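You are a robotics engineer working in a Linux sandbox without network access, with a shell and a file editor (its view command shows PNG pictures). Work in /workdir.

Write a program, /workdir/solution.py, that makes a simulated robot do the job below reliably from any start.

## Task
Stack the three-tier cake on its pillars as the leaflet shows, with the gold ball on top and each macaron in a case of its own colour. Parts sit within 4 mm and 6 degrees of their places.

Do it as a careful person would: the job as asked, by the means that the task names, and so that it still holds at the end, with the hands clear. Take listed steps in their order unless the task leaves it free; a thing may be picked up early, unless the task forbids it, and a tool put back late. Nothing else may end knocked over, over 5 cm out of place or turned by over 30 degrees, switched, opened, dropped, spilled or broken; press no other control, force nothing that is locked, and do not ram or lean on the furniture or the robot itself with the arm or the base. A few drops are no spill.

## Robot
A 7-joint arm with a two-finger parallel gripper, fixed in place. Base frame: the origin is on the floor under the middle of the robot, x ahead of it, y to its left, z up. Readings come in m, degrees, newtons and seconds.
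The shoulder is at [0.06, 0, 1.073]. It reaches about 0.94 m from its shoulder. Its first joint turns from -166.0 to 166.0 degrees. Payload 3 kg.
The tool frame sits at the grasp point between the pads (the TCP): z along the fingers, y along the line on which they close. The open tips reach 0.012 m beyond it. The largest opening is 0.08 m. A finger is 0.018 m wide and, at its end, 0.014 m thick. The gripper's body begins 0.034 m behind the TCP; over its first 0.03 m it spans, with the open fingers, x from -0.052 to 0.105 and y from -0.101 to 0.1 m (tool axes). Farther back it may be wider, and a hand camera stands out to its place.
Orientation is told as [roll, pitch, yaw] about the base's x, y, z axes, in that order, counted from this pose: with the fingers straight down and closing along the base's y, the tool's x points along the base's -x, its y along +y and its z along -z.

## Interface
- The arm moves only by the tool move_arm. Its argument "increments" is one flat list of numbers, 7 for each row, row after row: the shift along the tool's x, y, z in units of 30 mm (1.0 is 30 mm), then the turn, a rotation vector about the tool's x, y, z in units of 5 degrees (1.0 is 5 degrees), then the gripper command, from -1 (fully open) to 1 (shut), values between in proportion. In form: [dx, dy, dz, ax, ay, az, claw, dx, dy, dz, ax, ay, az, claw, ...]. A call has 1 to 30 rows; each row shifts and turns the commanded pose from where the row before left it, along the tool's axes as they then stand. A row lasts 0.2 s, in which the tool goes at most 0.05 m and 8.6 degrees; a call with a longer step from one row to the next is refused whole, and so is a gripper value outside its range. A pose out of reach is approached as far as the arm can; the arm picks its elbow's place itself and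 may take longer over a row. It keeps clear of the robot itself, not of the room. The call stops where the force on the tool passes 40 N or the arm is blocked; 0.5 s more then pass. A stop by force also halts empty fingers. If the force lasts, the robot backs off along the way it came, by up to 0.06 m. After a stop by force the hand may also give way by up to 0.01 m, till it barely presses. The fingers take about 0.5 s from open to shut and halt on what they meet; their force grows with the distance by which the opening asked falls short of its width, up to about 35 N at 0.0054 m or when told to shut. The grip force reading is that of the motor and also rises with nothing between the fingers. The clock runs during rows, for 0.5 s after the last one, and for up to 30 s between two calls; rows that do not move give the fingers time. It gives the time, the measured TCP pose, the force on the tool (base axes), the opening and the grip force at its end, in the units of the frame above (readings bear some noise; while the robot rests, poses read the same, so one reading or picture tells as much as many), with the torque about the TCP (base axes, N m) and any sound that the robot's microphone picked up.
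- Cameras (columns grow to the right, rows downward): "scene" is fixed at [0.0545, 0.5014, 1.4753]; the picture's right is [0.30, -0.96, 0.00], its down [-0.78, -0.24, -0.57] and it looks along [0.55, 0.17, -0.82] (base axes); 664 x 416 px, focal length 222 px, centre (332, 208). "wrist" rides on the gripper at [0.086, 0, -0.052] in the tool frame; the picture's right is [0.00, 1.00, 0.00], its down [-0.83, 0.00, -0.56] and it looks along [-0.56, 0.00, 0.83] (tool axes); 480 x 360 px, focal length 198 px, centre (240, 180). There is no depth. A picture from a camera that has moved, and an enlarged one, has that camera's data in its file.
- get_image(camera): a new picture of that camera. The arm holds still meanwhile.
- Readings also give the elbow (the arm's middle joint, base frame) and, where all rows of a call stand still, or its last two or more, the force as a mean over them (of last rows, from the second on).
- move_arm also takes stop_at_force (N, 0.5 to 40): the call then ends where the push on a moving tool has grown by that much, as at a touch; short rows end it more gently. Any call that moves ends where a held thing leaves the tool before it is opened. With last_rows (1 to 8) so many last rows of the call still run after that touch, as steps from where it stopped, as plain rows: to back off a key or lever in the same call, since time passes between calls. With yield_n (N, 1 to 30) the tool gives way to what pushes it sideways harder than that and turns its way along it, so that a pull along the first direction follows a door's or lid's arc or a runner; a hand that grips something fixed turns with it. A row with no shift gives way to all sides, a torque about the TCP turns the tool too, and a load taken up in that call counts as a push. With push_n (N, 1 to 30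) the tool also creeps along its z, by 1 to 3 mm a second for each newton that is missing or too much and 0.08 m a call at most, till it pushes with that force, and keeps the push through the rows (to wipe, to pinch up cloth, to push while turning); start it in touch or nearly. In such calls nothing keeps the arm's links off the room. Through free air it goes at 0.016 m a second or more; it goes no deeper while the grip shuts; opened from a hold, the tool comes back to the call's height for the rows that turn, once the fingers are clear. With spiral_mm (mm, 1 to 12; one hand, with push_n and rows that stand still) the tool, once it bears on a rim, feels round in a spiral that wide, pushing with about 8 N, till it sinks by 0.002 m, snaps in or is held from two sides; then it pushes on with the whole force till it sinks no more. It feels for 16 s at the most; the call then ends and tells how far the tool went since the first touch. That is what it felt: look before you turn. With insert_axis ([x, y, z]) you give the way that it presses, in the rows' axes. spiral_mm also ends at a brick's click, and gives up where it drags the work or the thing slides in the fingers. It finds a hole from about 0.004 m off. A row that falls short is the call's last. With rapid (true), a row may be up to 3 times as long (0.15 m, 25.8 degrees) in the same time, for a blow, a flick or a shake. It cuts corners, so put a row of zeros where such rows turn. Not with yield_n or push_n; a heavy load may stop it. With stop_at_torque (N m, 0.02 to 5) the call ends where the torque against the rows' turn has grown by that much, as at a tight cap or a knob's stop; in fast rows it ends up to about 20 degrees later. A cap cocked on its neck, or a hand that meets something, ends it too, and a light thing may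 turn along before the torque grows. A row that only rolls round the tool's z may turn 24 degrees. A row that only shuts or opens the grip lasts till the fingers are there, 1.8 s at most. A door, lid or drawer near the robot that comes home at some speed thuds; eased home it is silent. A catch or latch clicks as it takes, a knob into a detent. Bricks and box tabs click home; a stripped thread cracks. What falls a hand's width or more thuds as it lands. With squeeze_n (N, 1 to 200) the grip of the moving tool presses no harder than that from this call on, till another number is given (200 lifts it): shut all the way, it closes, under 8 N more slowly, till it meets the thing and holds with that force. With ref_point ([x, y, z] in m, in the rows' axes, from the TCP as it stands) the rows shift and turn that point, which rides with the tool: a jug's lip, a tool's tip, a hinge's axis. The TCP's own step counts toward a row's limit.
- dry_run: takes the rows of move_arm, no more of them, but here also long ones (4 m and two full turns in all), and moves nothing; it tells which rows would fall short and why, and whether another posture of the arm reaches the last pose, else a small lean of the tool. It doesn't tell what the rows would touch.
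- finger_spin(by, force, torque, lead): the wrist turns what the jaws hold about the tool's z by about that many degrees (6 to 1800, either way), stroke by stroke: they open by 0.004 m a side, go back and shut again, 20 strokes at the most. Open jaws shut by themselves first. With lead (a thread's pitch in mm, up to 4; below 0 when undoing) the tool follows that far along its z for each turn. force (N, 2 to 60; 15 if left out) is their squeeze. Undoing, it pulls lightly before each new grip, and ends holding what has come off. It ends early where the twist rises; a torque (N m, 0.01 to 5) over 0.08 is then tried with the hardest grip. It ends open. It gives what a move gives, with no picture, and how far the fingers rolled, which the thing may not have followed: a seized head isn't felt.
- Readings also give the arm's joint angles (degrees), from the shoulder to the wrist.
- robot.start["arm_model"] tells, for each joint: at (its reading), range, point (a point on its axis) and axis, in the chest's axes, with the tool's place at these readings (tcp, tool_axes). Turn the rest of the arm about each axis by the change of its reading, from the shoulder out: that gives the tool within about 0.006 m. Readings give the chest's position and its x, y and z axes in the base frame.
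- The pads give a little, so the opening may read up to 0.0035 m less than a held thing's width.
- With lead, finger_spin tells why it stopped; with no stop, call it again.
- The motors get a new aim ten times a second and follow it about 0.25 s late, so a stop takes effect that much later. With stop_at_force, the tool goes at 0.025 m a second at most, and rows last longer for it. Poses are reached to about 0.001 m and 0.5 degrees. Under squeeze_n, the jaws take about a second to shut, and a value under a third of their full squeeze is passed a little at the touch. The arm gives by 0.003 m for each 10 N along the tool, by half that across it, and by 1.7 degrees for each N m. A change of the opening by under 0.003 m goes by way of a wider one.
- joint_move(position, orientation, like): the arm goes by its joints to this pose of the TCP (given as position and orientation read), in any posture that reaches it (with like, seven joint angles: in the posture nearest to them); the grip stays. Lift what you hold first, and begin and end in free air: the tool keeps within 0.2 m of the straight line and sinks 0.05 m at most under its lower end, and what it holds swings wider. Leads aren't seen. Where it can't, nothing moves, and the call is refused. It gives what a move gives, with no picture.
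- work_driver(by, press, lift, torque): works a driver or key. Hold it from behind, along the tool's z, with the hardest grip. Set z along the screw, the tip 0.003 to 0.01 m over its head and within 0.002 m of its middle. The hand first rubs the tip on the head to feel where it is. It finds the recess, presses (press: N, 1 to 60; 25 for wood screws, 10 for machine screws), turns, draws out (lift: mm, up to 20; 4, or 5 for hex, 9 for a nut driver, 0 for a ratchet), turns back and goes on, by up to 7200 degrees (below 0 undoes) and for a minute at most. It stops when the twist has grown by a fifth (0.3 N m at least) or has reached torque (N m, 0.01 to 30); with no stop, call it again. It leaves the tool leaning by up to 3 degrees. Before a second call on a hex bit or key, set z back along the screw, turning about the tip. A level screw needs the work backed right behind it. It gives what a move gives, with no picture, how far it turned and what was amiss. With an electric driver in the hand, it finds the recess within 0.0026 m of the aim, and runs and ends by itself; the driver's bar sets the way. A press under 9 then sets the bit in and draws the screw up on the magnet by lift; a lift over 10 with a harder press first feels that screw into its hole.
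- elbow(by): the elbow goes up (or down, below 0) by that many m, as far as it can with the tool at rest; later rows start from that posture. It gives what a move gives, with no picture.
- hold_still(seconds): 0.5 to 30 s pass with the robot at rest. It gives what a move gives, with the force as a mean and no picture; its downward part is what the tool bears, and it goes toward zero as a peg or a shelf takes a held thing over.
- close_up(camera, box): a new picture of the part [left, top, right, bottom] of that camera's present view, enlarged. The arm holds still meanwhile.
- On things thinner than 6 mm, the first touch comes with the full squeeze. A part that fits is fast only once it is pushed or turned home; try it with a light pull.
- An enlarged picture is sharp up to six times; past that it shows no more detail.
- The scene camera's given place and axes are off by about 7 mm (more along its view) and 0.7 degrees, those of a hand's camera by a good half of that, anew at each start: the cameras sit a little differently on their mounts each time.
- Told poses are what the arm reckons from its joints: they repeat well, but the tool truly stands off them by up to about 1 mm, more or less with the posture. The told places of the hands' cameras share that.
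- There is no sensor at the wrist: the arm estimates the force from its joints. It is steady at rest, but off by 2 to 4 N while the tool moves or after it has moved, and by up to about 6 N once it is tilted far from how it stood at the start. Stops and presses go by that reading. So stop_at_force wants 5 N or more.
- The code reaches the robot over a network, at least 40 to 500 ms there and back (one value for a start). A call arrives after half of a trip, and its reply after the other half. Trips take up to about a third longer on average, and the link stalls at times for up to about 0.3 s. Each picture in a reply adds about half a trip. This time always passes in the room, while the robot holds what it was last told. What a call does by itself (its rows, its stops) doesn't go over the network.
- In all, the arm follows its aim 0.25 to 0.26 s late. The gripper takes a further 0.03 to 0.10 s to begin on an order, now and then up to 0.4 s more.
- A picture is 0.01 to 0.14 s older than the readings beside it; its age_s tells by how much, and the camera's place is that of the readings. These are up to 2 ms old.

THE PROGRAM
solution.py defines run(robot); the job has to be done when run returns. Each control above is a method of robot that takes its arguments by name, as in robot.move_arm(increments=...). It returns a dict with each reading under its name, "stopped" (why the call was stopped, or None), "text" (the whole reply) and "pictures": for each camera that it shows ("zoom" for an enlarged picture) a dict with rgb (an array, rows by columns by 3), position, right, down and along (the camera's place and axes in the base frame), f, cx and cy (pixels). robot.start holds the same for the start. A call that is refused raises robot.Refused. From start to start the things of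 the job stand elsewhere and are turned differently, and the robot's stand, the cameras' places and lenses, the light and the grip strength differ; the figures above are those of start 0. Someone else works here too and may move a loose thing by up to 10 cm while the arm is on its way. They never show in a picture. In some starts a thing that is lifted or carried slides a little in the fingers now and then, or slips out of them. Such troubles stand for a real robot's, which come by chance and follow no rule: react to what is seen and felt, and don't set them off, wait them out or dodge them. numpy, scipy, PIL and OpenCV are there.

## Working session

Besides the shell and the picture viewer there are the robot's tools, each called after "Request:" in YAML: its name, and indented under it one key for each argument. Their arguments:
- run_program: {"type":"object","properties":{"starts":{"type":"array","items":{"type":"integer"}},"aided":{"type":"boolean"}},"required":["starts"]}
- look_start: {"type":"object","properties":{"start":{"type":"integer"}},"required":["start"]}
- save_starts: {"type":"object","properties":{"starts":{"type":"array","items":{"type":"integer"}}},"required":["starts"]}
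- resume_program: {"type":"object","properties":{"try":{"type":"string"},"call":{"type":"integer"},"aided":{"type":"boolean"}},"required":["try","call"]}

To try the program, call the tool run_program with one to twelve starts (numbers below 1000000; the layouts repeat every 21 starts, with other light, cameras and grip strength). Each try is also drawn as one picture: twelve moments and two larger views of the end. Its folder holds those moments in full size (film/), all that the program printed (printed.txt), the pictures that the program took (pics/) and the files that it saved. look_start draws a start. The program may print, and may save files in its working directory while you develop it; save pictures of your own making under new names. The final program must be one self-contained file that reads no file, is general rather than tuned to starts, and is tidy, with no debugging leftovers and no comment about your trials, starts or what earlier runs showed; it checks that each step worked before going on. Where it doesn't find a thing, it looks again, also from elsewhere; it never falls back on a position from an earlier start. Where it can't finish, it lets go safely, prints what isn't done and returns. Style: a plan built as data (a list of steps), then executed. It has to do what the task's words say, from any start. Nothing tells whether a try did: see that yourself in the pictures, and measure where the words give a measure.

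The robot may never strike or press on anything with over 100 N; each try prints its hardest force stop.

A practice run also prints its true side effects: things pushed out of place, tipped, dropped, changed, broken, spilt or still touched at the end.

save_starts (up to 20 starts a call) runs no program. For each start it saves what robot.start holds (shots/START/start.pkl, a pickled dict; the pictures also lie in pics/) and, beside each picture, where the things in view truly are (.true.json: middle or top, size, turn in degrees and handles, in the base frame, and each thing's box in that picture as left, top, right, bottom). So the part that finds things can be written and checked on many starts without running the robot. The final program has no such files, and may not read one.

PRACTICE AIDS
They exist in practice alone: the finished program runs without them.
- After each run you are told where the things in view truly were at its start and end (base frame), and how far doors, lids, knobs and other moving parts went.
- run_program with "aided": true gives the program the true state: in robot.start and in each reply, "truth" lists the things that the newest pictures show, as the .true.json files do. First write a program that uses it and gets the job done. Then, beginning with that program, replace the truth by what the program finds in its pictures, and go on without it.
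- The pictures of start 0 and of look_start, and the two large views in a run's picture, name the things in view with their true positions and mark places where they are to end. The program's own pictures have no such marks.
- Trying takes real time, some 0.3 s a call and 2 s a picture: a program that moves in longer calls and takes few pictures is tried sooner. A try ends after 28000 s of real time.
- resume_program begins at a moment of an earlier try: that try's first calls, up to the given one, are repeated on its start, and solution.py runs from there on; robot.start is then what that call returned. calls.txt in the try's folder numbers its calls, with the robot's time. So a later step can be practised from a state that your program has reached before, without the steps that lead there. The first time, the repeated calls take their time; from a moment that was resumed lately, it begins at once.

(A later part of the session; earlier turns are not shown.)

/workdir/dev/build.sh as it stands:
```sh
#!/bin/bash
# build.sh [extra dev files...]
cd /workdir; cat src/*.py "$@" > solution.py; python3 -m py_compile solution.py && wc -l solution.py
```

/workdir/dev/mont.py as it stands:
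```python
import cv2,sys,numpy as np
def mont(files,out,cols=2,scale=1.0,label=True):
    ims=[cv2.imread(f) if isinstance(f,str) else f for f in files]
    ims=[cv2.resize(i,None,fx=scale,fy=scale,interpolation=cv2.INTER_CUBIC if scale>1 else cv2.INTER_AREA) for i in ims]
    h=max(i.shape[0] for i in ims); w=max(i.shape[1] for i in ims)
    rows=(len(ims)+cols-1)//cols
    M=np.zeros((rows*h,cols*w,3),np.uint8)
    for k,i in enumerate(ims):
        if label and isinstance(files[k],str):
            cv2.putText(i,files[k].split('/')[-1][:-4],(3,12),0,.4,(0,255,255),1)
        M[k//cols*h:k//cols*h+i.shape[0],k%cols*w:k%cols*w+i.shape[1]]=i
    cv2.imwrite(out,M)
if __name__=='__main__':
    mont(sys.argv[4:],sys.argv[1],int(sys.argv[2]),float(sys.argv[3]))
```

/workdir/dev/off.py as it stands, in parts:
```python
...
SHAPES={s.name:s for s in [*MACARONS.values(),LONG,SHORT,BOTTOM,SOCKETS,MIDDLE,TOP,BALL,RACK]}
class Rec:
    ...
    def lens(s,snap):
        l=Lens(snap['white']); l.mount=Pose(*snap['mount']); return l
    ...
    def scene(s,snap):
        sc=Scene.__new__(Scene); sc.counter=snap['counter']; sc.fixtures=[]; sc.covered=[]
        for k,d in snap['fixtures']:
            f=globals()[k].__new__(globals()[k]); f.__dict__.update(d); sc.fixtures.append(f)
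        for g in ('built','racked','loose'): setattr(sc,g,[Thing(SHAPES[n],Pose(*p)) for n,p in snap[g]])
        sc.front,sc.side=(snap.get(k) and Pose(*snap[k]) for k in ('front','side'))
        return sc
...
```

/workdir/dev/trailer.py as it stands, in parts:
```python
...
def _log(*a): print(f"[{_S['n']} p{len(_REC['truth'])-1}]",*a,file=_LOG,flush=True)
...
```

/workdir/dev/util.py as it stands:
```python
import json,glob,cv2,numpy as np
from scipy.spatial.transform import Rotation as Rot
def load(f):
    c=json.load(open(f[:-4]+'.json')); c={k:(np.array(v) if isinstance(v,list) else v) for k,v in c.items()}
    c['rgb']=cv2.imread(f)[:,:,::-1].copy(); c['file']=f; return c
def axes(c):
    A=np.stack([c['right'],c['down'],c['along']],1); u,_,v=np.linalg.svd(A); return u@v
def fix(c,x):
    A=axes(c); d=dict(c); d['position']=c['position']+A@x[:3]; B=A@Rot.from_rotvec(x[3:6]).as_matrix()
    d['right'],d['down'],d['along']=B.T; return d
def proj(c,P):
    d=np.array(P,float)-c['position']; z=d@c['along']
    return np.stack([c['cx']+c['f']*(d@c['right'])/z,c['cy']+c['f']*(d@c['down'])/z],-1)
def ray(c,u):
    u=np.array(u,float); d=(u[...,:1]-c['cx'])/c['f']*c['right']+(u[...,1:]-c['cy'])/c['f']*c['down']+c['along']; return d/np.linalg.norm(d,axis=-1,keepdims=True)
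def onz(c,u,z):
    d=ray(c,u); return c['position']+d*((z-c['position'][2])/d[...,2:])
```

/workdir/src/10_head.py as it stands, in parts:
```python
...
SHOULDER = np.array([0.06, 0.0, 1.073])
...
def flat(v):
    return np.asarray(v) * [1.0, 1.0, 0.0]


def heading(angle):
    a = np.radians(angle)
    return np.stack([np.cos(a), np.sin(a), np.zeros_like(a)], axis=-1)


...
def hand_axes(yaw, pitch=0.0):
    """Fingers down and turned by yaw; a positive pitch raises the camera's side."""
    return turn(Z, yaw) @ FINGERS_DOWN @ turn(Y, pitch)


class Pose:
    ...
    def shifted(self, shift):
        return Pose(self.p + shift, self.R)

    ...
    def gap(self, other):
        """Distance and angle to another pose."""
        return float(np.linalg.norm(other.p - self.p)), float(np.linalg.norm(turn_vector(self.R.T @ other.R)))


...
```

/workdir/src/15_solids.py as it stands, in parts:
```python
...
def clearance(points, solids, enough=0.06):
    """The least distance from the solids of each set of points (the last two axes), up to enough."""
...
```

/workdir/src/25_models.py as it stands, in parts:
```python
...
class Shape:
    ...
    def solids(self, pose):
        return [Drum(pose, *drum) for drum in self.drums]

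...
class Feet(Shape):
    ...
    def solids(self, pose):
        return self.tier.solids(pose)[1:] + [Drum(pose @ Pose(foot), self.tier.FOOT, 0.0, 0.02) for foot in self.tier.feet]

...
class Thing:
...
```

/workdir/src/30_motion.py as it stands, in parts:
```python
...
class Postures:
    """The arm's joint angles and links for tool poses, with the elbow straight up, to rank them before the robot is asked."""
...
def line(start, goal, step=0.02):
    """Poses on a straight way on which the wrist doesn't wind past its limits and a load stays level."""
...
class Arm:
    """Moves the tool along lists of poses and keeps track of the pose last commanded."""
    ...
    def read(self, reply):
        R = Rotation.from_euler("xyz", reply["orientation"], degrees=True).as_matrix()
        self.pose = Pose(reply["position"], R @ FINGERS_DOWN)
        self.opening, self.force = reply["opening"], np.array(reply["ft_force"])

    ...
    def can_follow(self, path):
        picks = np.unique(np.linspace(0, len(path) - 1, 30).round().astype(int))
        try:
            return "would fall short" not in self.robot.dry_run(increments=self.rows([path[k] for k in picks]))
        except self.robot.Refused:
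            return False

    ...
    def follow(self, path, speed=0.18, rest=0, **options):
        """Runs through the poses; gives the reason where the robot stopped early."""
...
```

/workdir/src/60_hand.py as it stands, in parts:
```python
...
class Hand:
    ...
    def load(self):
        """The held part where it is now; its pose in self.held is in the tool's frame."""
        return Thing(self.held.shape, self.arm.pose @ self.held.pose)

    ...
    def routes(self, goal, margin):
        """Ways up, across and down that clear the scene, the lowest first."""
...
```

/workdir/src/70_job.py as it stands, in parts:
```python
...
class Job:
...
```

```bash
cd /workdir && sed -n '/== yellow macaron into case 4/,/== pink macaron into case 5/p' runs/017_start3/log.txt | cut -c1-200 | head -30; sed -n '/== long pillar 1/,/== long pillar 2/p' runs/017_start3/log.txt | cut -c1-200 | head -12; sed -n '/== gold/,$p' runs/017_start7/log.txt | cut -c1-200 | head; sed -n '/== long pillar 3/,/== long pillar 4/p' runs/017_start1/log.txt | cut -c1-200;  sed -n 660,668p runs/017_start7/calls.txt | cut -c1-300; ls runs/017_start7
```

```text
[136 p38] == yellow macaron into case 4
[140 p40] remeasure yellow macaron True [1.0, 1.0] err [2.1 0.4 3.4] tilt 11.9/20 (0.1)
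[140 p40] choose_grips 6 [784.9  54.8 769.1] r 0.73 q [  2.  28.  36. -49.] lean 18 (0.1)
[144 p41] remeasure yellow macaron False [0.69, 0.39] err [2.1 0.4 3.4] tilt 11.9/20 (0.1)
[144 p41] reach_for TROUBLE Trouble it is no longer where it was
[144 p41] grasp TROUBLE Trouble it is no longer where it was
[144 p41] TROUBLE Trouble it is no longer where it was
[147 p41] == yellow macaron into case 4
[151 p43] remeasure yellow macaron True [0.94, 1.0] err [0.3 0.1 1.1] tilt 19.2/20 (0.1)
[151 p43] choose_grips 6 [784.4  57.2 766.7] r 0.73 q [  3.   7.  54. -60.] lean 8 (0.1)
[155 p44] remeasure yellow macaron True [1.0, 1.0] err [ 0.3  0.6 -0.3] tilt 19.7/20 (0.1)
[162 p45] measure_held [0.96, 0.96] open 39.7 g11.7 in hand [ 2.7 -0.1 10.8] axis [-20.9   0.3] err [-0.7  0.6 -0.7] tilt 20.5/20 (0.1)
[165 p46] measure_held [1.0, 1.0] open 39.7 g11.8 in hand [ 1.2  0.3 11.8] axis [-20.6   0.4] err [ 0.6  0.5 -1.2] tilt 0.3/1 (0.1)
[166 p47] track 0.7 moved [ 0.   0.3 -0.6] -0.0 (0.2)
[169 p47]    stopped: stopped in row 8: the force on the tool changed by as much as was asked; the commanded pose now lies on the ro [0.5, 0.4, 0.7]
[169 p47] lower True off [0.4 0.2 0.2] F [0.5 0.4 0.7] hand [386.8 301.5 774.8] r 0.44 q [ 36. -63.   1.  83.] lean 21 (0.0)
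[174 p47] let_go [0.389, 0.302, 0.764] t0 (0.0)
[175 p48] travel TROUBLE NoWay there is no clear way to the next pose
[175 p48] travel TROUBLE NoWay there is no clear way to the next pose
[175 p48] travel TROUBLE NoWay there is no clear way to the next pose
[175 p48] travel TROUBLE NoWay there is no clear way to the next pose
[175 p48] travel TROUBLE NoWay there is no clear way to the next pose
[175 p48] check TROUBLE NoWay there is no clear way to the next pose
[175 p48] TROUBLE NoWay there is no clear way to the next pose
[178 p48] == yellow macaron into case 4
[214 p60] locate TROUBLE Trouble no yellow macaron is in sight
[214 p60] TROUBLE Trouble no yellow macaron is in sight
[217 p60] == pink macaron into case 5
[282 p76] == long pillar 1 into the bottom tier
[286 p78] remeasure long pillar True [0.95, 0.94] err [ 0.5  0.6 -0.6] tilt 0.2/0 (0.1)
[286 p78] choose_grips 6 [755.4 245.7 839.4] r 0.74 q [ 19.  -0.  53. -88.] lean 0 (0.1)
[290 p79] remeasure long pillar True [0.96, 0.97] err [ 0.4  0.5 -0.8] tilt 0.4/0 (0.2)
[297 p80] measure_held [0.84, 0.7] open 14.6 g22.9 in hand [-0.5 -0.4 38.7] axis [ 0.3 -0. ] err [-0.1  1.  23.7] tilt 0.4/0 (0.1)
[299 p80]    stopped: stopped in row 11: the held thing left the tool; the commanded pose is now the measured one [1.9, 1.3, 0.0]
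[299 p80] travel TROUBLE Slipped it slipped from the fingers
[299 p80] TROUBLE Slipped it slipped from the fingers
[302 p80] == long pillar 1 into the bottom tier
[306 p82] remeasure long pillar True [0.94, 0.93] err [ 0.3  0.5 -0.4] tilt 0.1/0 (0.1)
[306 p82] choose_grips 6 [789.3 214.5 839.6] r 0.76 q [ 16.  -0.  57. -91.] lean 0 (0.1)
[310 p83] remeasure long pillar True [0.96, 0.97] err [ 0.3  0.3 -0.4] tilt 0.3/0 (0.1)
[660 p164] == gold ball into the top tier
[664 p166] remeasure gold ball True [1.0, 1.0] err [-0.1 -0.4 -1.1] tilt 78.4/76 (0.1)
[664 p166] choose_grips 0  (0.1)
[664 p166] choose_grips 1 [813.1 416.3 759.6] r 0.86 q [ 28.  55.  24. 108.] lean 45 (2.0)
[666 p166]    stopped: stopped in row 14: the arm was blocked (forearm on something outside); the commanded pose is now the measured  [-1.3, -1.7, -0.3]
[666 p166] travel TROUBLE Trouble the arm was stopped: stopped in row 14: the arm was blocked (forearm on something outside); the commanded pose is now the measured one
[666 p166] reach_for TROUBLE Trouble the arm was stopped: stopped in row 14: the arm was blocked (forearm on something outside); the commanded pose is now the measured one
[666 p166] grasp TROUBLE Trouble the arm was stopped: stopped in row 14: the arm was blocked (forearm on something outside); the commanded pose is now the measured one
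[666 p166] TROUBLE Trouble the arm was stopped: stopped in row 14: the arm was blocked (forearm on something outside); the commanded pose is now the measured one
[669 p166] == gold ball into the top tier
[298 p79] == long pillar 3 into the bottom tier
[302 p81] remeasure long pillar True [0.99, 0.97] err [-1.1  1.8  1.4] tilt 0.4/0 (0.1)
[302 p81] choose_grips 6 [742.  395.5 841.4] r 0.79 q [30.  0. 64. 84.] lean 0 (0.1)
[306 p82] remeasure long pillar True [0.99, 0.96] err [-0.9  1.2  0.7] tilt 0.2/0 (0.1)
[313 p83] measure_held [0.94, 0.94] open 15.4 g21.1 in hand [ 0.1  0.1 38.7] axis [ 0.3 -0. ] err [-0.6  1.3  1.1] tilt 0.0/0 (0.1)
[316 p84] measure_held [0.96, 0.96] open 15.4 g20.6 in hand [ 0.5  0.6 38.4] axis [0.8 0.1] err [-1.4  1.3  0.8] tilt 0.5/0 (0.1)
[317 p85] track 0.81 moved [ 0.3 -0.1 -1.2] -0.1 (0.2)
[322 p85]    stopped: stopped in row 10: the force on the tool changed by as much as was asked; the commanded pose now lies on the r [-1.0, -1.2, 0.7]
[322 p85] lower True off [-0.7  0.  15.2] F [-1.  -1.2  0.7] hand [314.7 474.3 860.3] r 0.54 q [62.  2. 33. 60.] lean 1 (0.0)
[327 p85] let_go [0.314, 0.474, 0.807] t0 (0.0)
[334 p88] check TROUBLE Trouble it doesn't sit right
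[334 p88] TROUBLE Trouble it doesn't sit right
[337 p88] == long pillar 3 into the bottom tier
[341 p90] remeasure long pillar True [0.93, 0.9] err [-7.8  4.7 10.3] tilt 4.7/0 (0.1)
[341 p90] choose_grips 6 [309.1 477.3 856.1] r 0.54 q [62.  9. 33. 82.] lean 5 (0.1)
[345 p91] remeasure long pillar True [0.97, 0.96] err [-0.8  1.7  0.9] tilt 0.6/0 (0.1)
[352 p92] measure_held [0.87, 0.89] open 15.4 g21.2 in hand [ 1.4  0.4 39.8] axis [-0.5  0.6] err [-1.6  1.6  0.2] tilt 1.1/0 (0.2)
[355 p93] measure_held [0.93, 0.93] open 15.4 g20.8 in hand [ 1.4  0.6 39.3] axis [-0.4  0.6] err [-2.2  1.1  1.2] tilt 0.1/1 (0.1)
[356 p94] track 0.8 moved [ 0.1  0.3 -1.2] -0.1 (0.2)
[359 p94]    stopped: stopped in row 5: the force on the tool changed by as much as was asked; the commanded pose now lies on the ro [-1.3, -1.6, 1.2]
[359 p94] lower False off [-0.4  0.7 60.1] F [-1.3 -1.6  1.2] hand [314.8 474.7 906.1] r 0.54 q [62.  0. 37. 62.] lean 1 (0.0)
[361 p95] measure_held [0.95, 0.96] open 15.4 g21.5 in hand [ 1.2  0.7 39.2] axis [-0.   0.5] err [-2.7  1.4  0.4] tilt 0.5/1 (0.1)
[362 p96] track 0.81 moved [ 0.3  0.3 -1.2] -0.2 (0.2)
[365 p96]    stopped: stopped in row 5: the force on the tool changed by as much as was asked; the commanded pose now lies on the ro [-0.7, 0.2, 0.5]
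[365 p96] lower False off [-0.2  0.8 60. ] F [-0.7  0.2  0.5] hand [315.2 474.9 906. ] r 0.54 q [62.  1. 38. 61.] lean 1 (0.0)
[367 p97] measure_held [0.96, 0.9] open 15.4 g21.2 in hand [ 1.4  0.6 38.9] axis [0.  0.4] err [-3.   0.5  0.7] tilt 0.1/1 (0.1)
[368 p98] track 0.81 moved [ 0.1  0.2 -1.1] -0.1 (0.2)
[371 p98]    stopped: stopped in row 5: the force on the tool changed by as much as was asked; the commanded pose now lies on the ro [-2.0, -0.8, 0.9]
[371 p98] lower False off [ 0.3 -0.2 61.2] F [-2.  -0.8  0.9] hand [317.6 474.3 907. ] r 0.54 q [61.  0. 38. 61.] lean 0 (0.0)
[373 p99] measure_held [0.95, 0.95] open 15.4 g21.0 in hand [ 1.4  0.7 39.1] axis [-0.1  0.4] err [-3.2  1.   0.6] tilt 0.2/1 (0.1)
[374 p100] track 0.81 moved [ 0.2  0.3 -1.3] -0.1 (0.2)
[377 p100]    stopped: stopped in row 4: the force on the tool changed by as much as was asked; the commanded pose now lies on the ro [-0.3, -0.2, 1.4]
[377 p100] lower False off [-0.7  0.7 61.3] F [-0.3 -0.2  1.4] hand [316.2 476.3 907. ] r 0.54 q [62.  1. 38. 61.] lean 1 (0.0)
[379 p101] measure_held [0.98, 0.98] open 15.4 g21.5 in hand [ 1.1  0.7 39.1] axis [0.3 0.4] err [-2.4  1.1  1.2] tilt 0.2/1 (0.1)
[380 p102] track 0.82 moved [ 0.2  0.3 -1.3] -0.2 (0.2)
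[383 p102]    stopped: stopped in row 5: the force on the tool changed by as much as was asked; the commanded pose now lies on the ro [-0.6, -0.2, 0.7]
[383 p102] lower False off [ 0.3  0.7 60.6] F [-0.6 -0.2  0.7] hand [314.5 476.5 906.3] r 0.54 q [62.  1. 38. 62.] lean 1 (0.0)
[385 p103] measure_held [0.97, 0.92] open 15.4 g21.0 in hand [ 1.1  0.9 38.9] axis [1.5 0.3] err [-1.7  1.3  1.1] tilt 0.7/0 (0.1)
[386 p104] track 0.81 moved [ 0.   0.3 -1.3] -0.2 (0.2)
[391 p104] lower True off [-0.5  0.1  1.3] F [-1.4 -1.6  3.4] hand [313.6 474.3 846.8] r 0.54 q [62.  3. 32. 60.] lean 2 (0.0)
[396 p104] let_go [0.314, 0.474, 0.807] t0 (0.0)
[400 p106] check 0.98 off seat [-0.1  0.4 -0.2] err [-0.5  1.5  0.6] tilt 0.1/0 (0.3)
[400 p106] == long pillar 4 into the bottom tier
660 1004.0 s close_up
661 1004.6 s dry_run
662 1008.3 s move_arm
663 1008.5 s get_image
664 1010.1 s close_up
665 1013.4 s dry_run
666 1016.9 s move_arm
667 1017.8 s move_arm
668 1019.8 s move_arm
calls.txt
film
film.png
log.txt
pics
printed.txt
rec.pkl
solution.py
```

View /workdir/runs/017_start7/film.png

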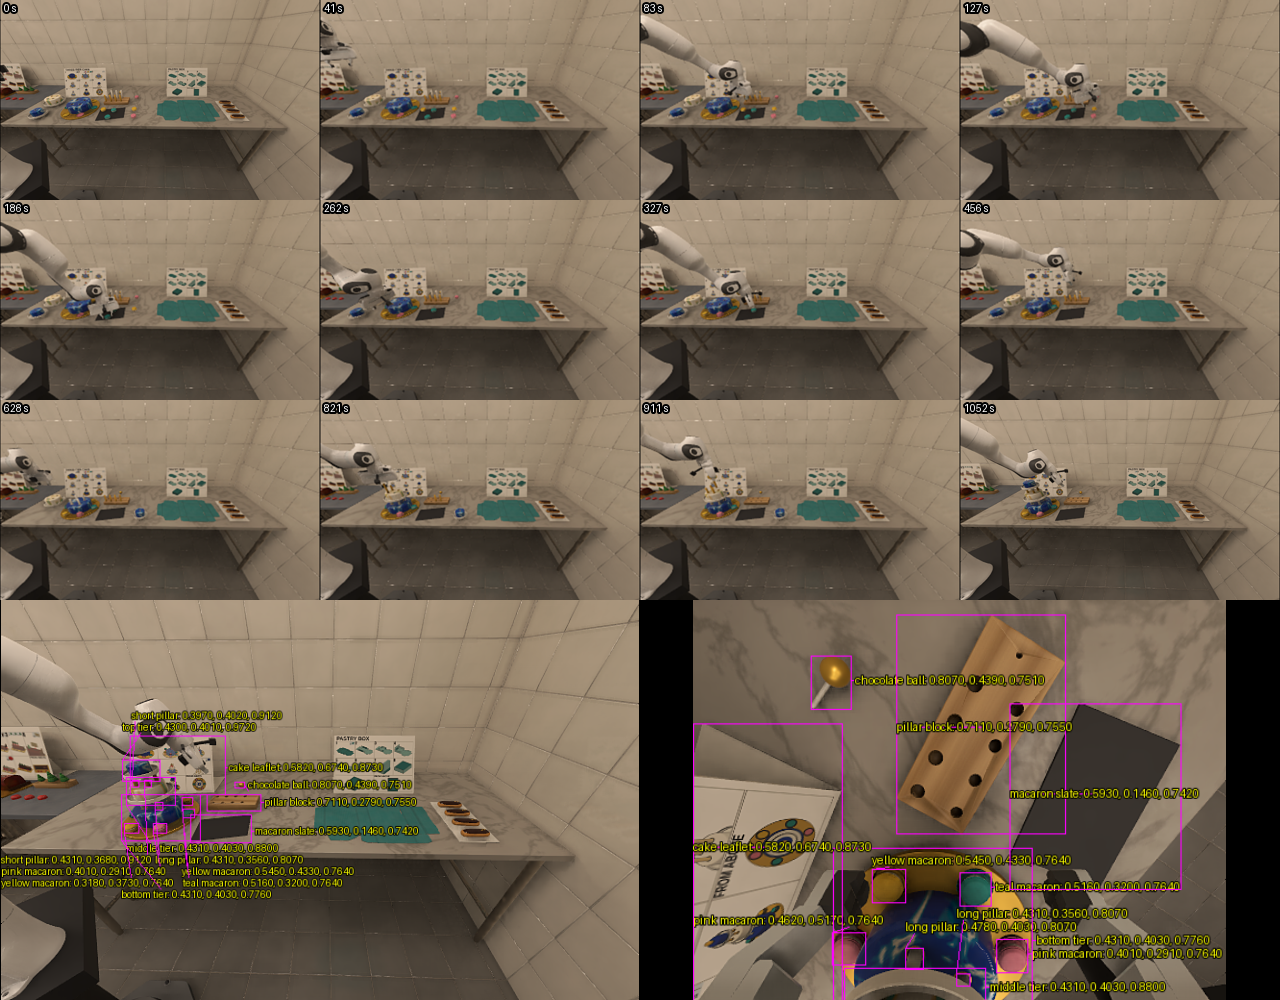

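```bash
cd /workdir && cat > dev/x_elbow.py <<'E'

def _run(robot):
    arm=Arm(robot)
    def show(tag,r):
        P=Postures([arm.pose]); e=np.array(r['elbow'])
        _log(tag,'t',r['time_s'],'q',np.array(r['joint angles']).round(),'model',P.angles[0].round(),'elbow',(e*1e3).round(),'stop',r['stopped'])
    def P(r,az,z,yaw,pitch): return Pose(flat(SHOULDER)+r*heading(az)+z*Z,hand_axes(az+yaw,pitch))
    goals=[P(.5,60,1.1,0,0),P(.6,20,1.05,170,0),P(.7,30,1.0,-90,0),P(.6,90,1.05,120,25),P(.6,10,1.0,180,40),P(.75,20,.95,90,-20),P(.55,50,1.1,0,-30),P(.55,10,.95,60,30)]
    for fix in (False,True):
        for g in goals:
            path=line(arm.aim,g)
            if not arm.can_follow(path): _log('cannot'); continue
            h=len(path)//2
            arm.follow(path[:h]); show('half',_S['last'])
            arm.follow(path[h:]); show('goal',_S['last'])
            if fix:
                try:
                    r=robot.elbow(by=0.3); p0=arm.pose; arm.read(r); show('  elbow',r); _log('   tool moved',p0.gap(arm.pose),'aim gap',arm.aim.gap(arm.pose),r['text'][:150].replace('\n','|') if g is goals[0] else '')
                    arm.follow([arm.aim],rest=2); _log('   after rest',arm.aim.gap(arm.pose))
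                except robot.Refused as e: _log('refused',e)
E
dev/build.sh dev/trailer.py dev/x_elbow.py
```

```text
1930 solution.py
```

Request:
run_program:
  starts: [0]
  aided: true

```text
start 0: the program ran to its end; ended at 114 s after 64 calls; force stops 0; side effects: none; picture: runs/018_start0/film.png
truly, at the start (base frame, m): middle tier middle [0.128, 0.736, 0.774], turned -84.0 degrees; top tier middle [0.028, 0.561, 0.77], turned -46.0 degrees; long pillar middle [0.562, 0.398, 0.801], turned 130.0 degrees; long pillar middle [0.592, 0.363, 0.801], turned 130.0 degrees; long pillar middle [0.621, 0.327, 0.801], turned 130.0 degrees; long pillar middle [0.65, 0.292, 0.801], turned 130.0 degrees; short pillar middle [0.521, 0.363, 0.792], turned 130.0 degrees; short pillar middle [0.55, 0.328, 0.792], turned 130.0 degrees; short pillar middle [0.58, 0.293, 0.792], turned 130.0 degrees; short pillar middle [0.609, 0.257, 0.792], turned 130.0 degrees; chocolate ball middle [0.614, 0.144, 0.754], turned -108.0 degrees; teal macaron middle [0.689, 0.448, 0.752], turned 0.0 degrees; yellow macaron middle [0.441, 0.227, 0.757], turned -146.0 degrees; pink macaron middle [0.554, -0.008, 0.752], turned -42.0 degrees; teal macaron middle [0.458, 0.058, 0.752], turned -159.0 degrees; yellow macaron middle [0.77, 0.293, 0.752], turned -140.0 degrees
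truly, at the end (base frame, m): middle tier middle [0.128, 0.736, 0.774], turned -84.0 degrees; top tier middle [0.028, 0.561, 0.77], turned -46.0 degrees; long pillar middle [0.562, 0.398, 0.801], turned 130.0 degrees; long pillar middle [0.592, 0.363, 0.801], turned 130.0 degrees; long pillar middle [0.621, 0.327, 0.801], turned 130.0 degrees; long pillar middle [0.65, 0.292, 0.801], turned 130.0 degrees; short pillar middle [0.521, 0.363, 0.792], turned 130.0 degrees; short pillar middle [0.55, 0.328, 0.792], turned 130.0 degrees; short pillar middle [0.58, 0.293, 0.792], turned 130.0 degrees; short pillar middle [0.609, 0.257, 0.792], turned 130.0 degrees; chocolate ball middle [0.614, 0.144, 0.754], turned -108.0 degrees; teal macaron middle [0.689, 0.448, 0.752], turned 0.0 degrees; yellow macaron middle [0.441, 0.227, 0.757], turned -146.0 degrees; pink macaron middle [0.554, -0.008, 0.752], turned -42.0 degrees; teal macaron middle [0.458, 0.058, 0.752], turned -159.0 degrees; yellow macaron middle [0.77, 0.293, 0.752], turned -140.0 degrees
```

```bash
cd /workdir && cut -c1-230 runs/018_start0/log.txt | sed 's/  */ /g; s/\. / /g; s/ stop None//'
```

```text
[2 p-1] half t 2.4 q [ 16 -32 14 150 8 62 -5.] model [ 31 -31 -0 149 -0 62 2.] elbow [ -42 -8 1383.]
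[3 p-1] goal t 5.0 q [ 28 -11 30 125 6 65 -4.] model [ 60 -10 -0 125 -0 65 0.] elbow [ 48 41 1397.]
[5 p-1] half t 7.8 q [ 24 -5 14 124 1 61 -88.] model [ 38 -5 -0 124 0 62 -87.] elbow [ 98 38 1395.]
[6 p-1] goal t 10.6 q [ 14 10 6 109 -1 61 -170.] model [ 20 10 0 109 0 61 -171.] elbow [ 189 42 1370.]
[8 p-1] half t 15.0 q [ 28 19 -2 99 1 61 -40.] model [ 25 19 0 99 -0 62 -40.] elbow [ 224 81 1344.]
[9 p-1] goal t 19.2 q [ 44 32 -18 86 10 64 84.] model [30 30 0 86 -0 64 90.] elbow [ 244 145 1301.]
[11 p-1] half t 23.6 q [ 51 12 7 108 -5 72 -12.] model [ 57 12 0 107 -3 72 -13.] elbow [ 145 120 1365.]
[12 p-1] goal t 28.2 q [ 65 7 31 118 -35 51 -94.] model [ 95 5 0 118 -30 50 -97.] elbow [ 67 115 1379.]
[14 p-1] half t 31.4 q [ 49 -20 3 155 -44 22 -111.] model [ 52 -20 -0 155 -43 23 -112.] elbow [ 38 -19 1398.]
[15 p-1] goal t 35.0 q [ 5 7 1 139 -23 -6 -161.] model [ 10 6 0 140 2 -6 -181.] elbow [ 180 12 1377.]
[17 p-1] half t 37.4 q [ 26 24 -10 103 -4 47 -130.] model [ 17 23 0 102 -10 48 -127.] elbow [ 248 75 1329.]
[18 p-1] goal t 39.8 q [ 17 46 -3 69 24 69 -104.] model [ 15 45 0 69 21 69 -103.] elbow [ 332 81 1236.]
[20 p-1] half t 42.3 q [ 31 12 -3 116 31 41 -75.] model [ 29 11 0 116 30 41 -74.] elbow [ 185 71 1366.]
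[21 p-1] goal t 44.7 q [ 36 -13 14 139 7 23 -5.] model [ 50 -13 -0 139 0 23 -0.] elbow [ 55 21 1399.]
[23 p-1] half t 46.9 q [ 29 -3 2 129 1 53 -30.] model [ 31 -3 -0 129 1 53 -29.] elbow [ 116 34 1393.]
[24 p-1] goal t 49.1 q [ 25 19 -9 111 -22 70 -42.] model [ 17 19 0 111 -25 72 -40.] elbow [ 228 66 1345.]
[26 p-1] half t 51.5 q [ 34 -2 2 126 -8 69 -25.] model [ 37 -2 -0 126 -8 70 -25.] elbow [ 117 42 1392.]
[27 p-1] goal t 53.9 q [ 44 -10 15 125 3 64 -2.] model [ 60 -9 -0 125 -0 65 0.] elbow [ 63 33 1398.]
[28 p-1] elbow t 54.7 q [ 44 -10 15 125 3 64 -2.] model [ 60 -9 -0 125 0 65 0.] elbow [ 63 33 1398.]
[28 p-1] tool moved (0.00014142135623729392, 0.10000000000000002) aim gap (0.0005354399483497139, 0.19518915751181773) time_s: 54.7|position: [0.3102, 0.4335, 1.0995]|orientation: [0.1, -0.1, 59.8]|ft_force: [-0.2, 1.1, -0.4]|f
[29 p-1] after rest (0.00045416568043774643, 0.1463918681338607)
[31 p-1] half t 58.7 q [ 38 -5 -0 124 0 61 -87.] model [ 38 -5 -0 124 0 62 -87.] elbow [ 102 33 1395.]
[32 p-1] goal t 61.5 q [ 27 10 -8 109 1 61 -171.] model [ 20 10 0 108 -0 62 -170.] elbow [ 185 52 1370.]
[33 p-1] elbow t 62.4 q [ 27 10 -8 109 1 61 -171.] model [ 20 10 0 109 -0 62 -170.] elbow [ 185 52 1370.]
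[33 p-1] tool moved (0.00017320508075686865, 0.17325543476925956) aim gap (0.0009590625333322816, 0.2873040183531092) 
[34 p-1] after rest (0.0007192968999992646, 0.21547801376483172)
[36 p-1] half t 67.5 q [ 43 20 -21 99 8 62 -50.] model [ 25 19 0 99 0 62 -45.] elbow [ 212 104 1343.]
[37 p-1] goal t 71.9 q [ 58 36 -36 85 22 66 78.] model [30 30 0 86 -0 64 90.] elbow [ 229 175 1291.]
[38 p-1] elbow t 72.9 q [ 54 34 -31 85 18 66 80.] model [30 30 0 86 -0 64 90.] elbow [ 233 165 1295.]
[38 p-1] tool moved (0.0007549834435270947, 0.10000000000000096) aim gap (0.0004622095519888993, 0.2610076344574734) 
[39 p-1] after rest (0.0001693244764597706, 0.19575572584310313)
[41 p-1] half t 78.5 q [ 62 12 -5 108 -2 72 -13.] model [ 57 12 0 107 -3 72 -13.] elbow [ 136 127 1364.]
[42 p-1] goal t 83.1 q [ 75 6 20 118 -33 50 -95.] model [ 95 5 0 118 -30 50 -97.] elbow [ 61 114 1379.]
[43 p-1] elbow t 84.0 q [ 75 6 20 118 -33 50 -95.] model [ 95 5 0 118 -30 50 -97.] elbow [ 61 114 1379.]
[43 p-1] tool moved (0.0004242640687119275, 0.09999999999999226) aim gap (0.0008735702604826587, 0.16606445961163835) 
[44 p-1] after rest (0.0006551776953619258, 0.12454834470872955)
[46 p-1] half t 88.5 q [ 58 -20 -7 154 -49 24 -108.] model [ 52 -20 -0 155 -43 23 -112.] elbow [ 53 -30 1398.]
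[47 p-1] goal t 91.8 q [ 4 7 2 139 -22 -6 -162.] model [ 10 6 0 140 -1 -6 -179.] elbow [ 181 11 1376.]
[48 p-1] elbow t 92.7 q [ 4 7 2 139 -22 -6 -161.] model [ 10 6 0 140 -0 -6 -180.] elbow [ 180 11 1376.]
[48 p-1] tool moved (0.000519615242270622, 0.0) aim gap (0.0005541628472524531, 0.06339273265212107) 
[49 p-1] after rest (0.00041562213543937097, 0.04754454948909206)
[51 p-1] half t 96.3 q [ 24 24 -8 102 -6 47 -129.] model [ 17 23 0 102 -10 48 -126.] elbow [ 249 73 1329.]
[52 p-1] goal t 98.7 q [ 16 46 -1 69 22 69 -103.] model [ 15 46 0 68 21 69 -103.] elbow [ 333 78 1235.]
[53 p-1] elbow t 99.5 q [ 16 46 -1 69 22 69 -104.] model [ 15 45 0 69 21 69 -103.] elbow [ 332 78 1235.]
[53 p-1] tool moved (0.0006557438524301279, 0.09999999999999777) aim gap (0.0007154801573811595, 0.1903943101473657) 
[54 p-1] after rest (0.0005366101180358721, 0.14279573261052522)
[56 p-1] half t 103.0 q [ 28 12 1 116 30 41 -73.] model [ 29 11 0 116 30 41 -73.] elbow [ 187 68 1366.]
[57 p-1] goal t 105.3 q [ 36 -13 14 139 7 23 -5.] model [ 50 -13 -0 139 -0 23 0.] elbow [ 54 21 1399.]
[58 p-1] elbow t 106.2 q [ 36 -13 14 139 7 23 -5.] model [ 50 -13 -0 139 0 23 -0.] elbow [ 55 21 1399.]
[58 p-1] tool moved (9.999999999998899e-05, 0.17346628082710425) aim gap (0.0006048872130595659, 0.22915968571778242) 
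[59 p-1] after rest (0.00045366540979468344, 0.17587699656745465)
[61 p-1] half t 109.7 q [ 29 -3 2 129 1 53 -29.] model [ 31 -3 -0 129 1 53 -29.] elbow [ 116 34 1393.]
[62 p-1] goal t 111.9 q [ 22 19 -5 111 -23 71 -41.] model [ 17 19 0 110 -25 72 -40.] elbow [ 230 61 1345.]
[63 p-1] elbow t 112.8 q [ 22 19 -5 111 -23 71 -41.] model [ 18 19 0 111 -25 72 -40.] elbow [ 230 61 1345.]
[63 p-1] tool moved (0.00031622776601682943, 0.14142134726244068) aim gap (0.0002861881155844555, 0.07075075793591848) 
[64 p-1] after rest (0.0002146410866883697, 0.05306306845194237)
[64 p-1] end real 93 cpu 1
```

```bash
cd /workdir && cat > /tmp/t6.py <<'E'
exec(open('/workdir/dev/off.py').read())
np.set_printoptions(precision=0,suppress=True)
R=Rec('runs/017_start7')
I=[k for k,i in enumerate(R.items) if i['name']=='travel' and 'blocked' in i.get('trouble','')]
for k in I[:2]:
    it=R.items[k]; sc=R.scene(it['before']); nx=[i for i in R.items[k+1:] if i['before']['n']>it['before']['n']+2][0]
    start=Pose(*it['before']['pose']); goal=Pose(*it['args'][0][1]); stop=Pose(*nx['before']['pose']).shifted(-.06*Z)
    for nm,p in (('start',start),('stop',stop),('goal',goal)):
        P=Postures([p]); print(nm,p.p*1e3,P.angles[0],'gaps',clearance(P.links[0][:,None],sc.solids(),.3)*1e3)
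    print(Postures([stop]).links[0]*1e3)
E
python3 /tmp/t6.py; python3 - <<'E'
import cv2,glob
f=sorted(glob.glob('/workdir/runs/017_start7/film/*'));print(f[-3:])
im=cv2.imread(f[-1]);print(im.shape)
E
```

```text
start [784. 405. 894.] [  29.   54.    0.   67.    0.   39. -180.] gaps [247. 202. 176. 174. 195. 231.]
stop [781. 402. 834.] [  29.   59.    0.   67.    0.   34. -180.] gaps [224. 176. 147. 144. 173. 207.]
goal [813. 416. 810.] [ 28.  68.   0.  60.  56.  24. 107.] gaps [194. 150. 130. 144. 172. 187.]
[[ 396.  188. 1131.]
 [ 459.  222. 1099.]
 [ 521.  257. 1066.]
 [ 584.  292. 1034.]
 [ 646.  327. 1001.]
 [ 719.  367. 1031.]]
start [781. 402. 894.] [  29.   53.    0.   69.    0.   38. -180.] gaps [252. 205. 177. 174. 192. 234.]
stop [780. 402. 833.] [  29.   59.    0.   68.    0.   33. -180.] gaps [224. 176. 146. 143. 172. 207.]
goal [813. 416. 810.] [ 28.  68.   0.  60.  57.  24. 105.] gaps [193. 149. 130. 143. 172. 185.]
[[ 396.  188. 1132.]
 [ 458.  223. 1099.]
 [ 521.  257. 1066.]
 [ 583.  292. 1033.]
 [ 645.  327. 1000.]
 [ 718.  367. 1031.]]
['/workdir/runs/017_start7/film/09_821s.png', '/workdir/runs/017_start7/film/10_911s.png', '/workdir/runs/017_start7/film/11_1052s.png']
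(400, 640, 3)
```

```bash
cd /workdir && cat > /tmp/t6.py <<'E'
exec(open('/workdir/dev/off.py').read())
np.set_printoptions(precision=0,suppress=True)
R=Rec('runs/017_start7')
for it in R.items[-22:]:
    p=Pose(*it['before']['pose']); 
    if it['name'] in('locate',): 
        p=p.shifted(-.06*Z); sc=R.scene(it['before']); P=Postures([p]); print(it['name'],it['before']['n'],p.p*1e3,P.angles[0],'gaps',clearance(P.links[0][:,None],sc.solids(),.3)*1e3)
im=cv2.imread('/workdir/runs/017_start7/film/11_1052s.png')[60:260,0:260]
cv2.imwrite('/tmp/m.png',cv2.resize(im,None,fx=3,fy=3,interpolation=cv2.INTER_CUBIC))
E
python3 /tmp/t6.py
```

```text
locate 660 [ 461.  435. 1035.] [  47.   21.    0.   92.   -0.   86. -180.] gaps [300. 300. 300. 275. 259. 244.]
locate 669 [636. 315. 895.] [ 31.  27.   0. 112. -39.  32. -93.] gaps [300. 300. 240. 185. 147. 132.]
locate 678 [634. 314. 894.] [ 30.  26.   0. 114. -38.  29. -97.] gaps [300. 300. 243. 188. 150. 132.]
```

View /tmp/m.png

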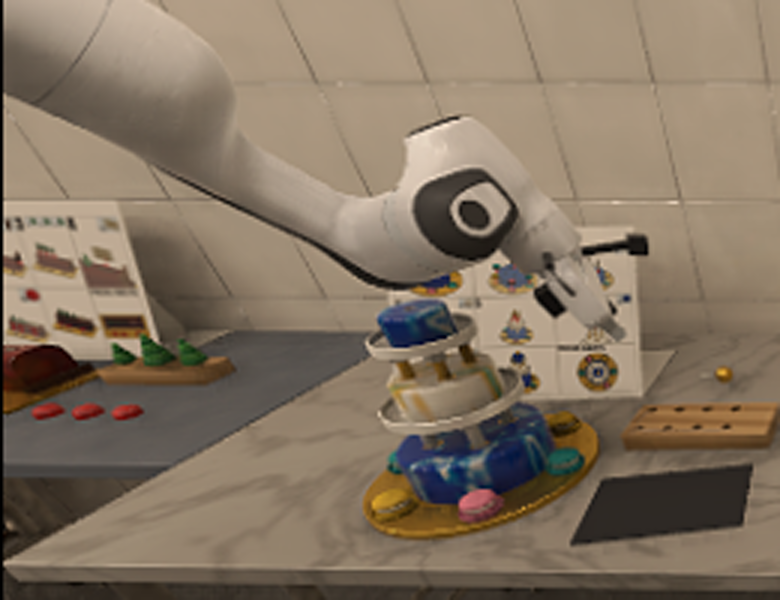

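```bash
cd /workdir && cat > /tmp/t7.py <<'E'
exec(open('/workdir/dev/off.py').read())
np.set_printoptions(precision=0,suppress=True)
class RB:
    def __init__(s,st): s.start=st
def mk(R,sn,s):
    job=Job(RB(pickle.load(open(f'shots/{s}/start.pkl','rb')))); job.scene=job.hand.scene=R.scene(sn)
    job.arm.aim=Pose(*sn['aim']); job.arm.pose=Pose(*sn['pose']); job.arm.opening=sn['opening']
    if sn['held']: job.hand.held=Thing(SHAPES[sn['held'][0][0]],Pose(*sn['held'][0][1]))
    job.hand.lens=R.lens(sn)
    return job
R=Rec('runs/017_start9')
it=[i for i in R.items if i['name']=='travel' and i.get('trouble')][-1]
job=mk(R,it['before'],9); goal=Pose(*it['args'][0][1])
path=next(job.hand.routes(goal,.02)); P=Postures(path)
for k,p in enumerate(path[:16]): print(k+1,p.p*1e3,P.angles[k],'wrist',P.links[k,4]*1e3,'flange',P.links[k,5]*1e3)
print(len(path))
R=Rec('runs/017_start3')
it=[i for i in R.items if i['name']=='travel' and i.get('trouble')][0]
job=mk(R,it['before'],3); goal=Pose(*it['args'][0][1]); print(Postures([job.arm.aim,goal]).angles, len(list(job.hand.routes(goal,.02))))
path=next(job.hand.routes(goal,.02)); print(Postures(path).angles[:8])
E
python3 /tmp/t7.py; grep -h "real q" runs/017_start9/log.txt | cut -c1-200; grep -h "dry:" runs/017_start*/log.txt | sed 's/.*(row [0-9]*: //; s/;.*//' | sort | uniq -c
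```

```text
1 [-45. 542. 810.] [123.  46.   0. 115. -90.  90.  72.] wrist [-205.  405.  895.] flange [-221.  428.  811.]
2 [-41. 525. 812.] [124.  44.   0. 119. -89.  90.  74.] wrist [-203.  390.  897.] flange [-217.  410.  813.]
3 [-38. 507. 814.] [125.  43.   0. 122. -88.  90.  75.] wrist [-201.  374.  900.] flange [-214.  393.  815.]
4 [-34. 489. 816.] [126.  41.   0. 125. -87.  90.  77.] wrist [-199.  358.  903.] flange [-210.  375.  817.]
5 [-31. 472. 818.] [127.  40.   0. 128. -86.  90.  78.] wrist [-197.  343.  905.] flange [-207.  357.  819.]
6 [-27. 454. 820.] [128.  38.   0. 131. -85.  91.  80.] wrist [-195.  327.  907.] flange [-204.  340.  821.]
7 [-24. 436. 822.] [129.  37.   0. 133. -84.  91.  81.] wrist [-192.  311.  910.] flange [-200.  322.  823.]
8 [-21. 419. 824.] [130.  36.   0. 136. -83.  91.  83.] wrist [-190.  295.  912.] flange [-197.  304.  825.]
9 [-17. 401. 826.] [132.  35.   0. 139. -81.  91.  84.] wrist [-188.  279.  914.] flange [-193.  287.  827.]
10 [-14. 383. 828.] [133.  33.   0. 141. -80.  91.  85.] wrist [-186.  263.  917.] flange [-190.  269.  829.]
11 [  5. 381. 835.] [131.  32.   0. 142. -78.  91.  85.] wrist [-175.  273.  924.] flange [-180.  280.  836.]
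12 [ 23. 379. 842.] [128.  31.   0. 142. -76.  91.  84.] wrist [-164.  284.  931.] flange [-168.  292.  843.]
13 [ 42. 377. 849.] [126.  30.   0. 142. -75.  92.  83.] wrist [-151.  294.  937.] flange [-155.  305.  850.]
14 [ 60. 375. 857.] [123.  29.   0. 143. -73.  92.  82.] wrist [-138.  305.  944.] flange [-142.  317.  857.]
15 [ 79. 373. 864.] [120.  27.   0. 143. -72.  93.  81.] wrist [-124.  317.  951.] flange [-127.  331.  864.]
16 [ 97. 371. 871.] [117.  26.   0. 142. -70.  94.  80.] wrist [-109.  328.  958.] flange [-111.  344.  871.]
30
[[  36.   14.    0.  117.    0.   49. -171.]
 [  64.   51.    0.   31.   -0.  117.    0.]] 31
[[  38.   13.    0.  117.   -0.   49. -161.]
 [  40.   12.    0.  117.   -1.   49. -150.]
 [  42.   12.    0.  117.   -2.   50. -140.]
 [  44.   11.    0.  116.   -4.   50. -129.]
 [  46.   11.    0.  114.   -5.   52. -118.]
 [  48.   11.    0.  113.   -7.   54. -108.]
 [  50.   12.    0.  110.   -8.   57.  -97.]
 [  52.   13.    0.  107.   -9.   60.  -87.]]
[389 p102] grasp [ -4.1 580.6 772.2] r 0.58 q [ 100.  -42.   36. -146.] lean 23 real q [60.8, 47.0, 42.3, 112.1, -72.1, 55.7, -132.5] open 5.7 (0.5)
[425 p108] grasp [105.9 725.6 771.6] r 0.73 q [ 87. -31.  30. -14.] lean 20 real q [81.4, 51.7, 7.1, 89.0, -39.6, 32.0, -9.8] open 7.5 (0.8)
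[453 p114] grasp [-48.4 559.9 763.1] r 0.57 q [122. -90.  89.  73.] lean 90 real q [119.3, 54.7, 3.0, 107.6, -92.5, 91.2, 72.2] open 13.8 (0.5)
     20 the arm would meet the robot's body
```

```bash
cd /workdir && sed -n '1,/^    return job/p' /tmp/t7.py | tail -n +2 >> dev/off.py && cat > /tmp/t7.py <<'E'
exec(open('/workdir/dev/off.py').read())
R=Rec('runs/017_start3')
it=[i for i in R.items if i['name']=='travel' and i.get('trouble') and i['before']['n']==175][0]
job=mk(R,it['before'],3); goal=Pose(*it['args'][0][1]); print(Postures([job.arm.aim,goal]).angles, len(list(job.hand.routes(goal,.02))))
path=next(job.hand.routes(goal,.02)); print(Postures(path).angles[:8])
for s in range(10): print(pickle.load(open(f'shots/{s}/start.pkl','rb'))['pictures']['scene']['position'],end=' ')
E
python3 /tmp/t7.py
```

```text
[[  37.   15.    0.  136. -128.   -0. -212.]
 [  37.    8.    0.  144.   35.   35. -126.]] 42
[[  36.   12.    0.  143.  -97.    9.  127.]
 [  38.   10.    0.  147.  -75.   15.  116.]
 [  41.    9.    0.  148.  -63.   20.  116.]
 [  43.    9.    0.  148.  -55.   24.  119.]
 [  45.    9.    0.  147.  -48.   28.  123.]
 [  46.   10.    0.  145.  -42.   32.  128.]
 [  47.   10.    0.  143.  -36.   36.  133.]
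 [  47.   11.    0.  141.  -31.   40. -221.]]
[0. 1. 1.] [0. 0. 1.] [ 0. -0.  1.] [ 0. -1.  1.] [ 0. -0.  1.] [ 0. -0.  1.] [ 0. -0.  1.] [ 0. -1.  1.] [0. 0. 1.] [0. 0. 1.] 
```

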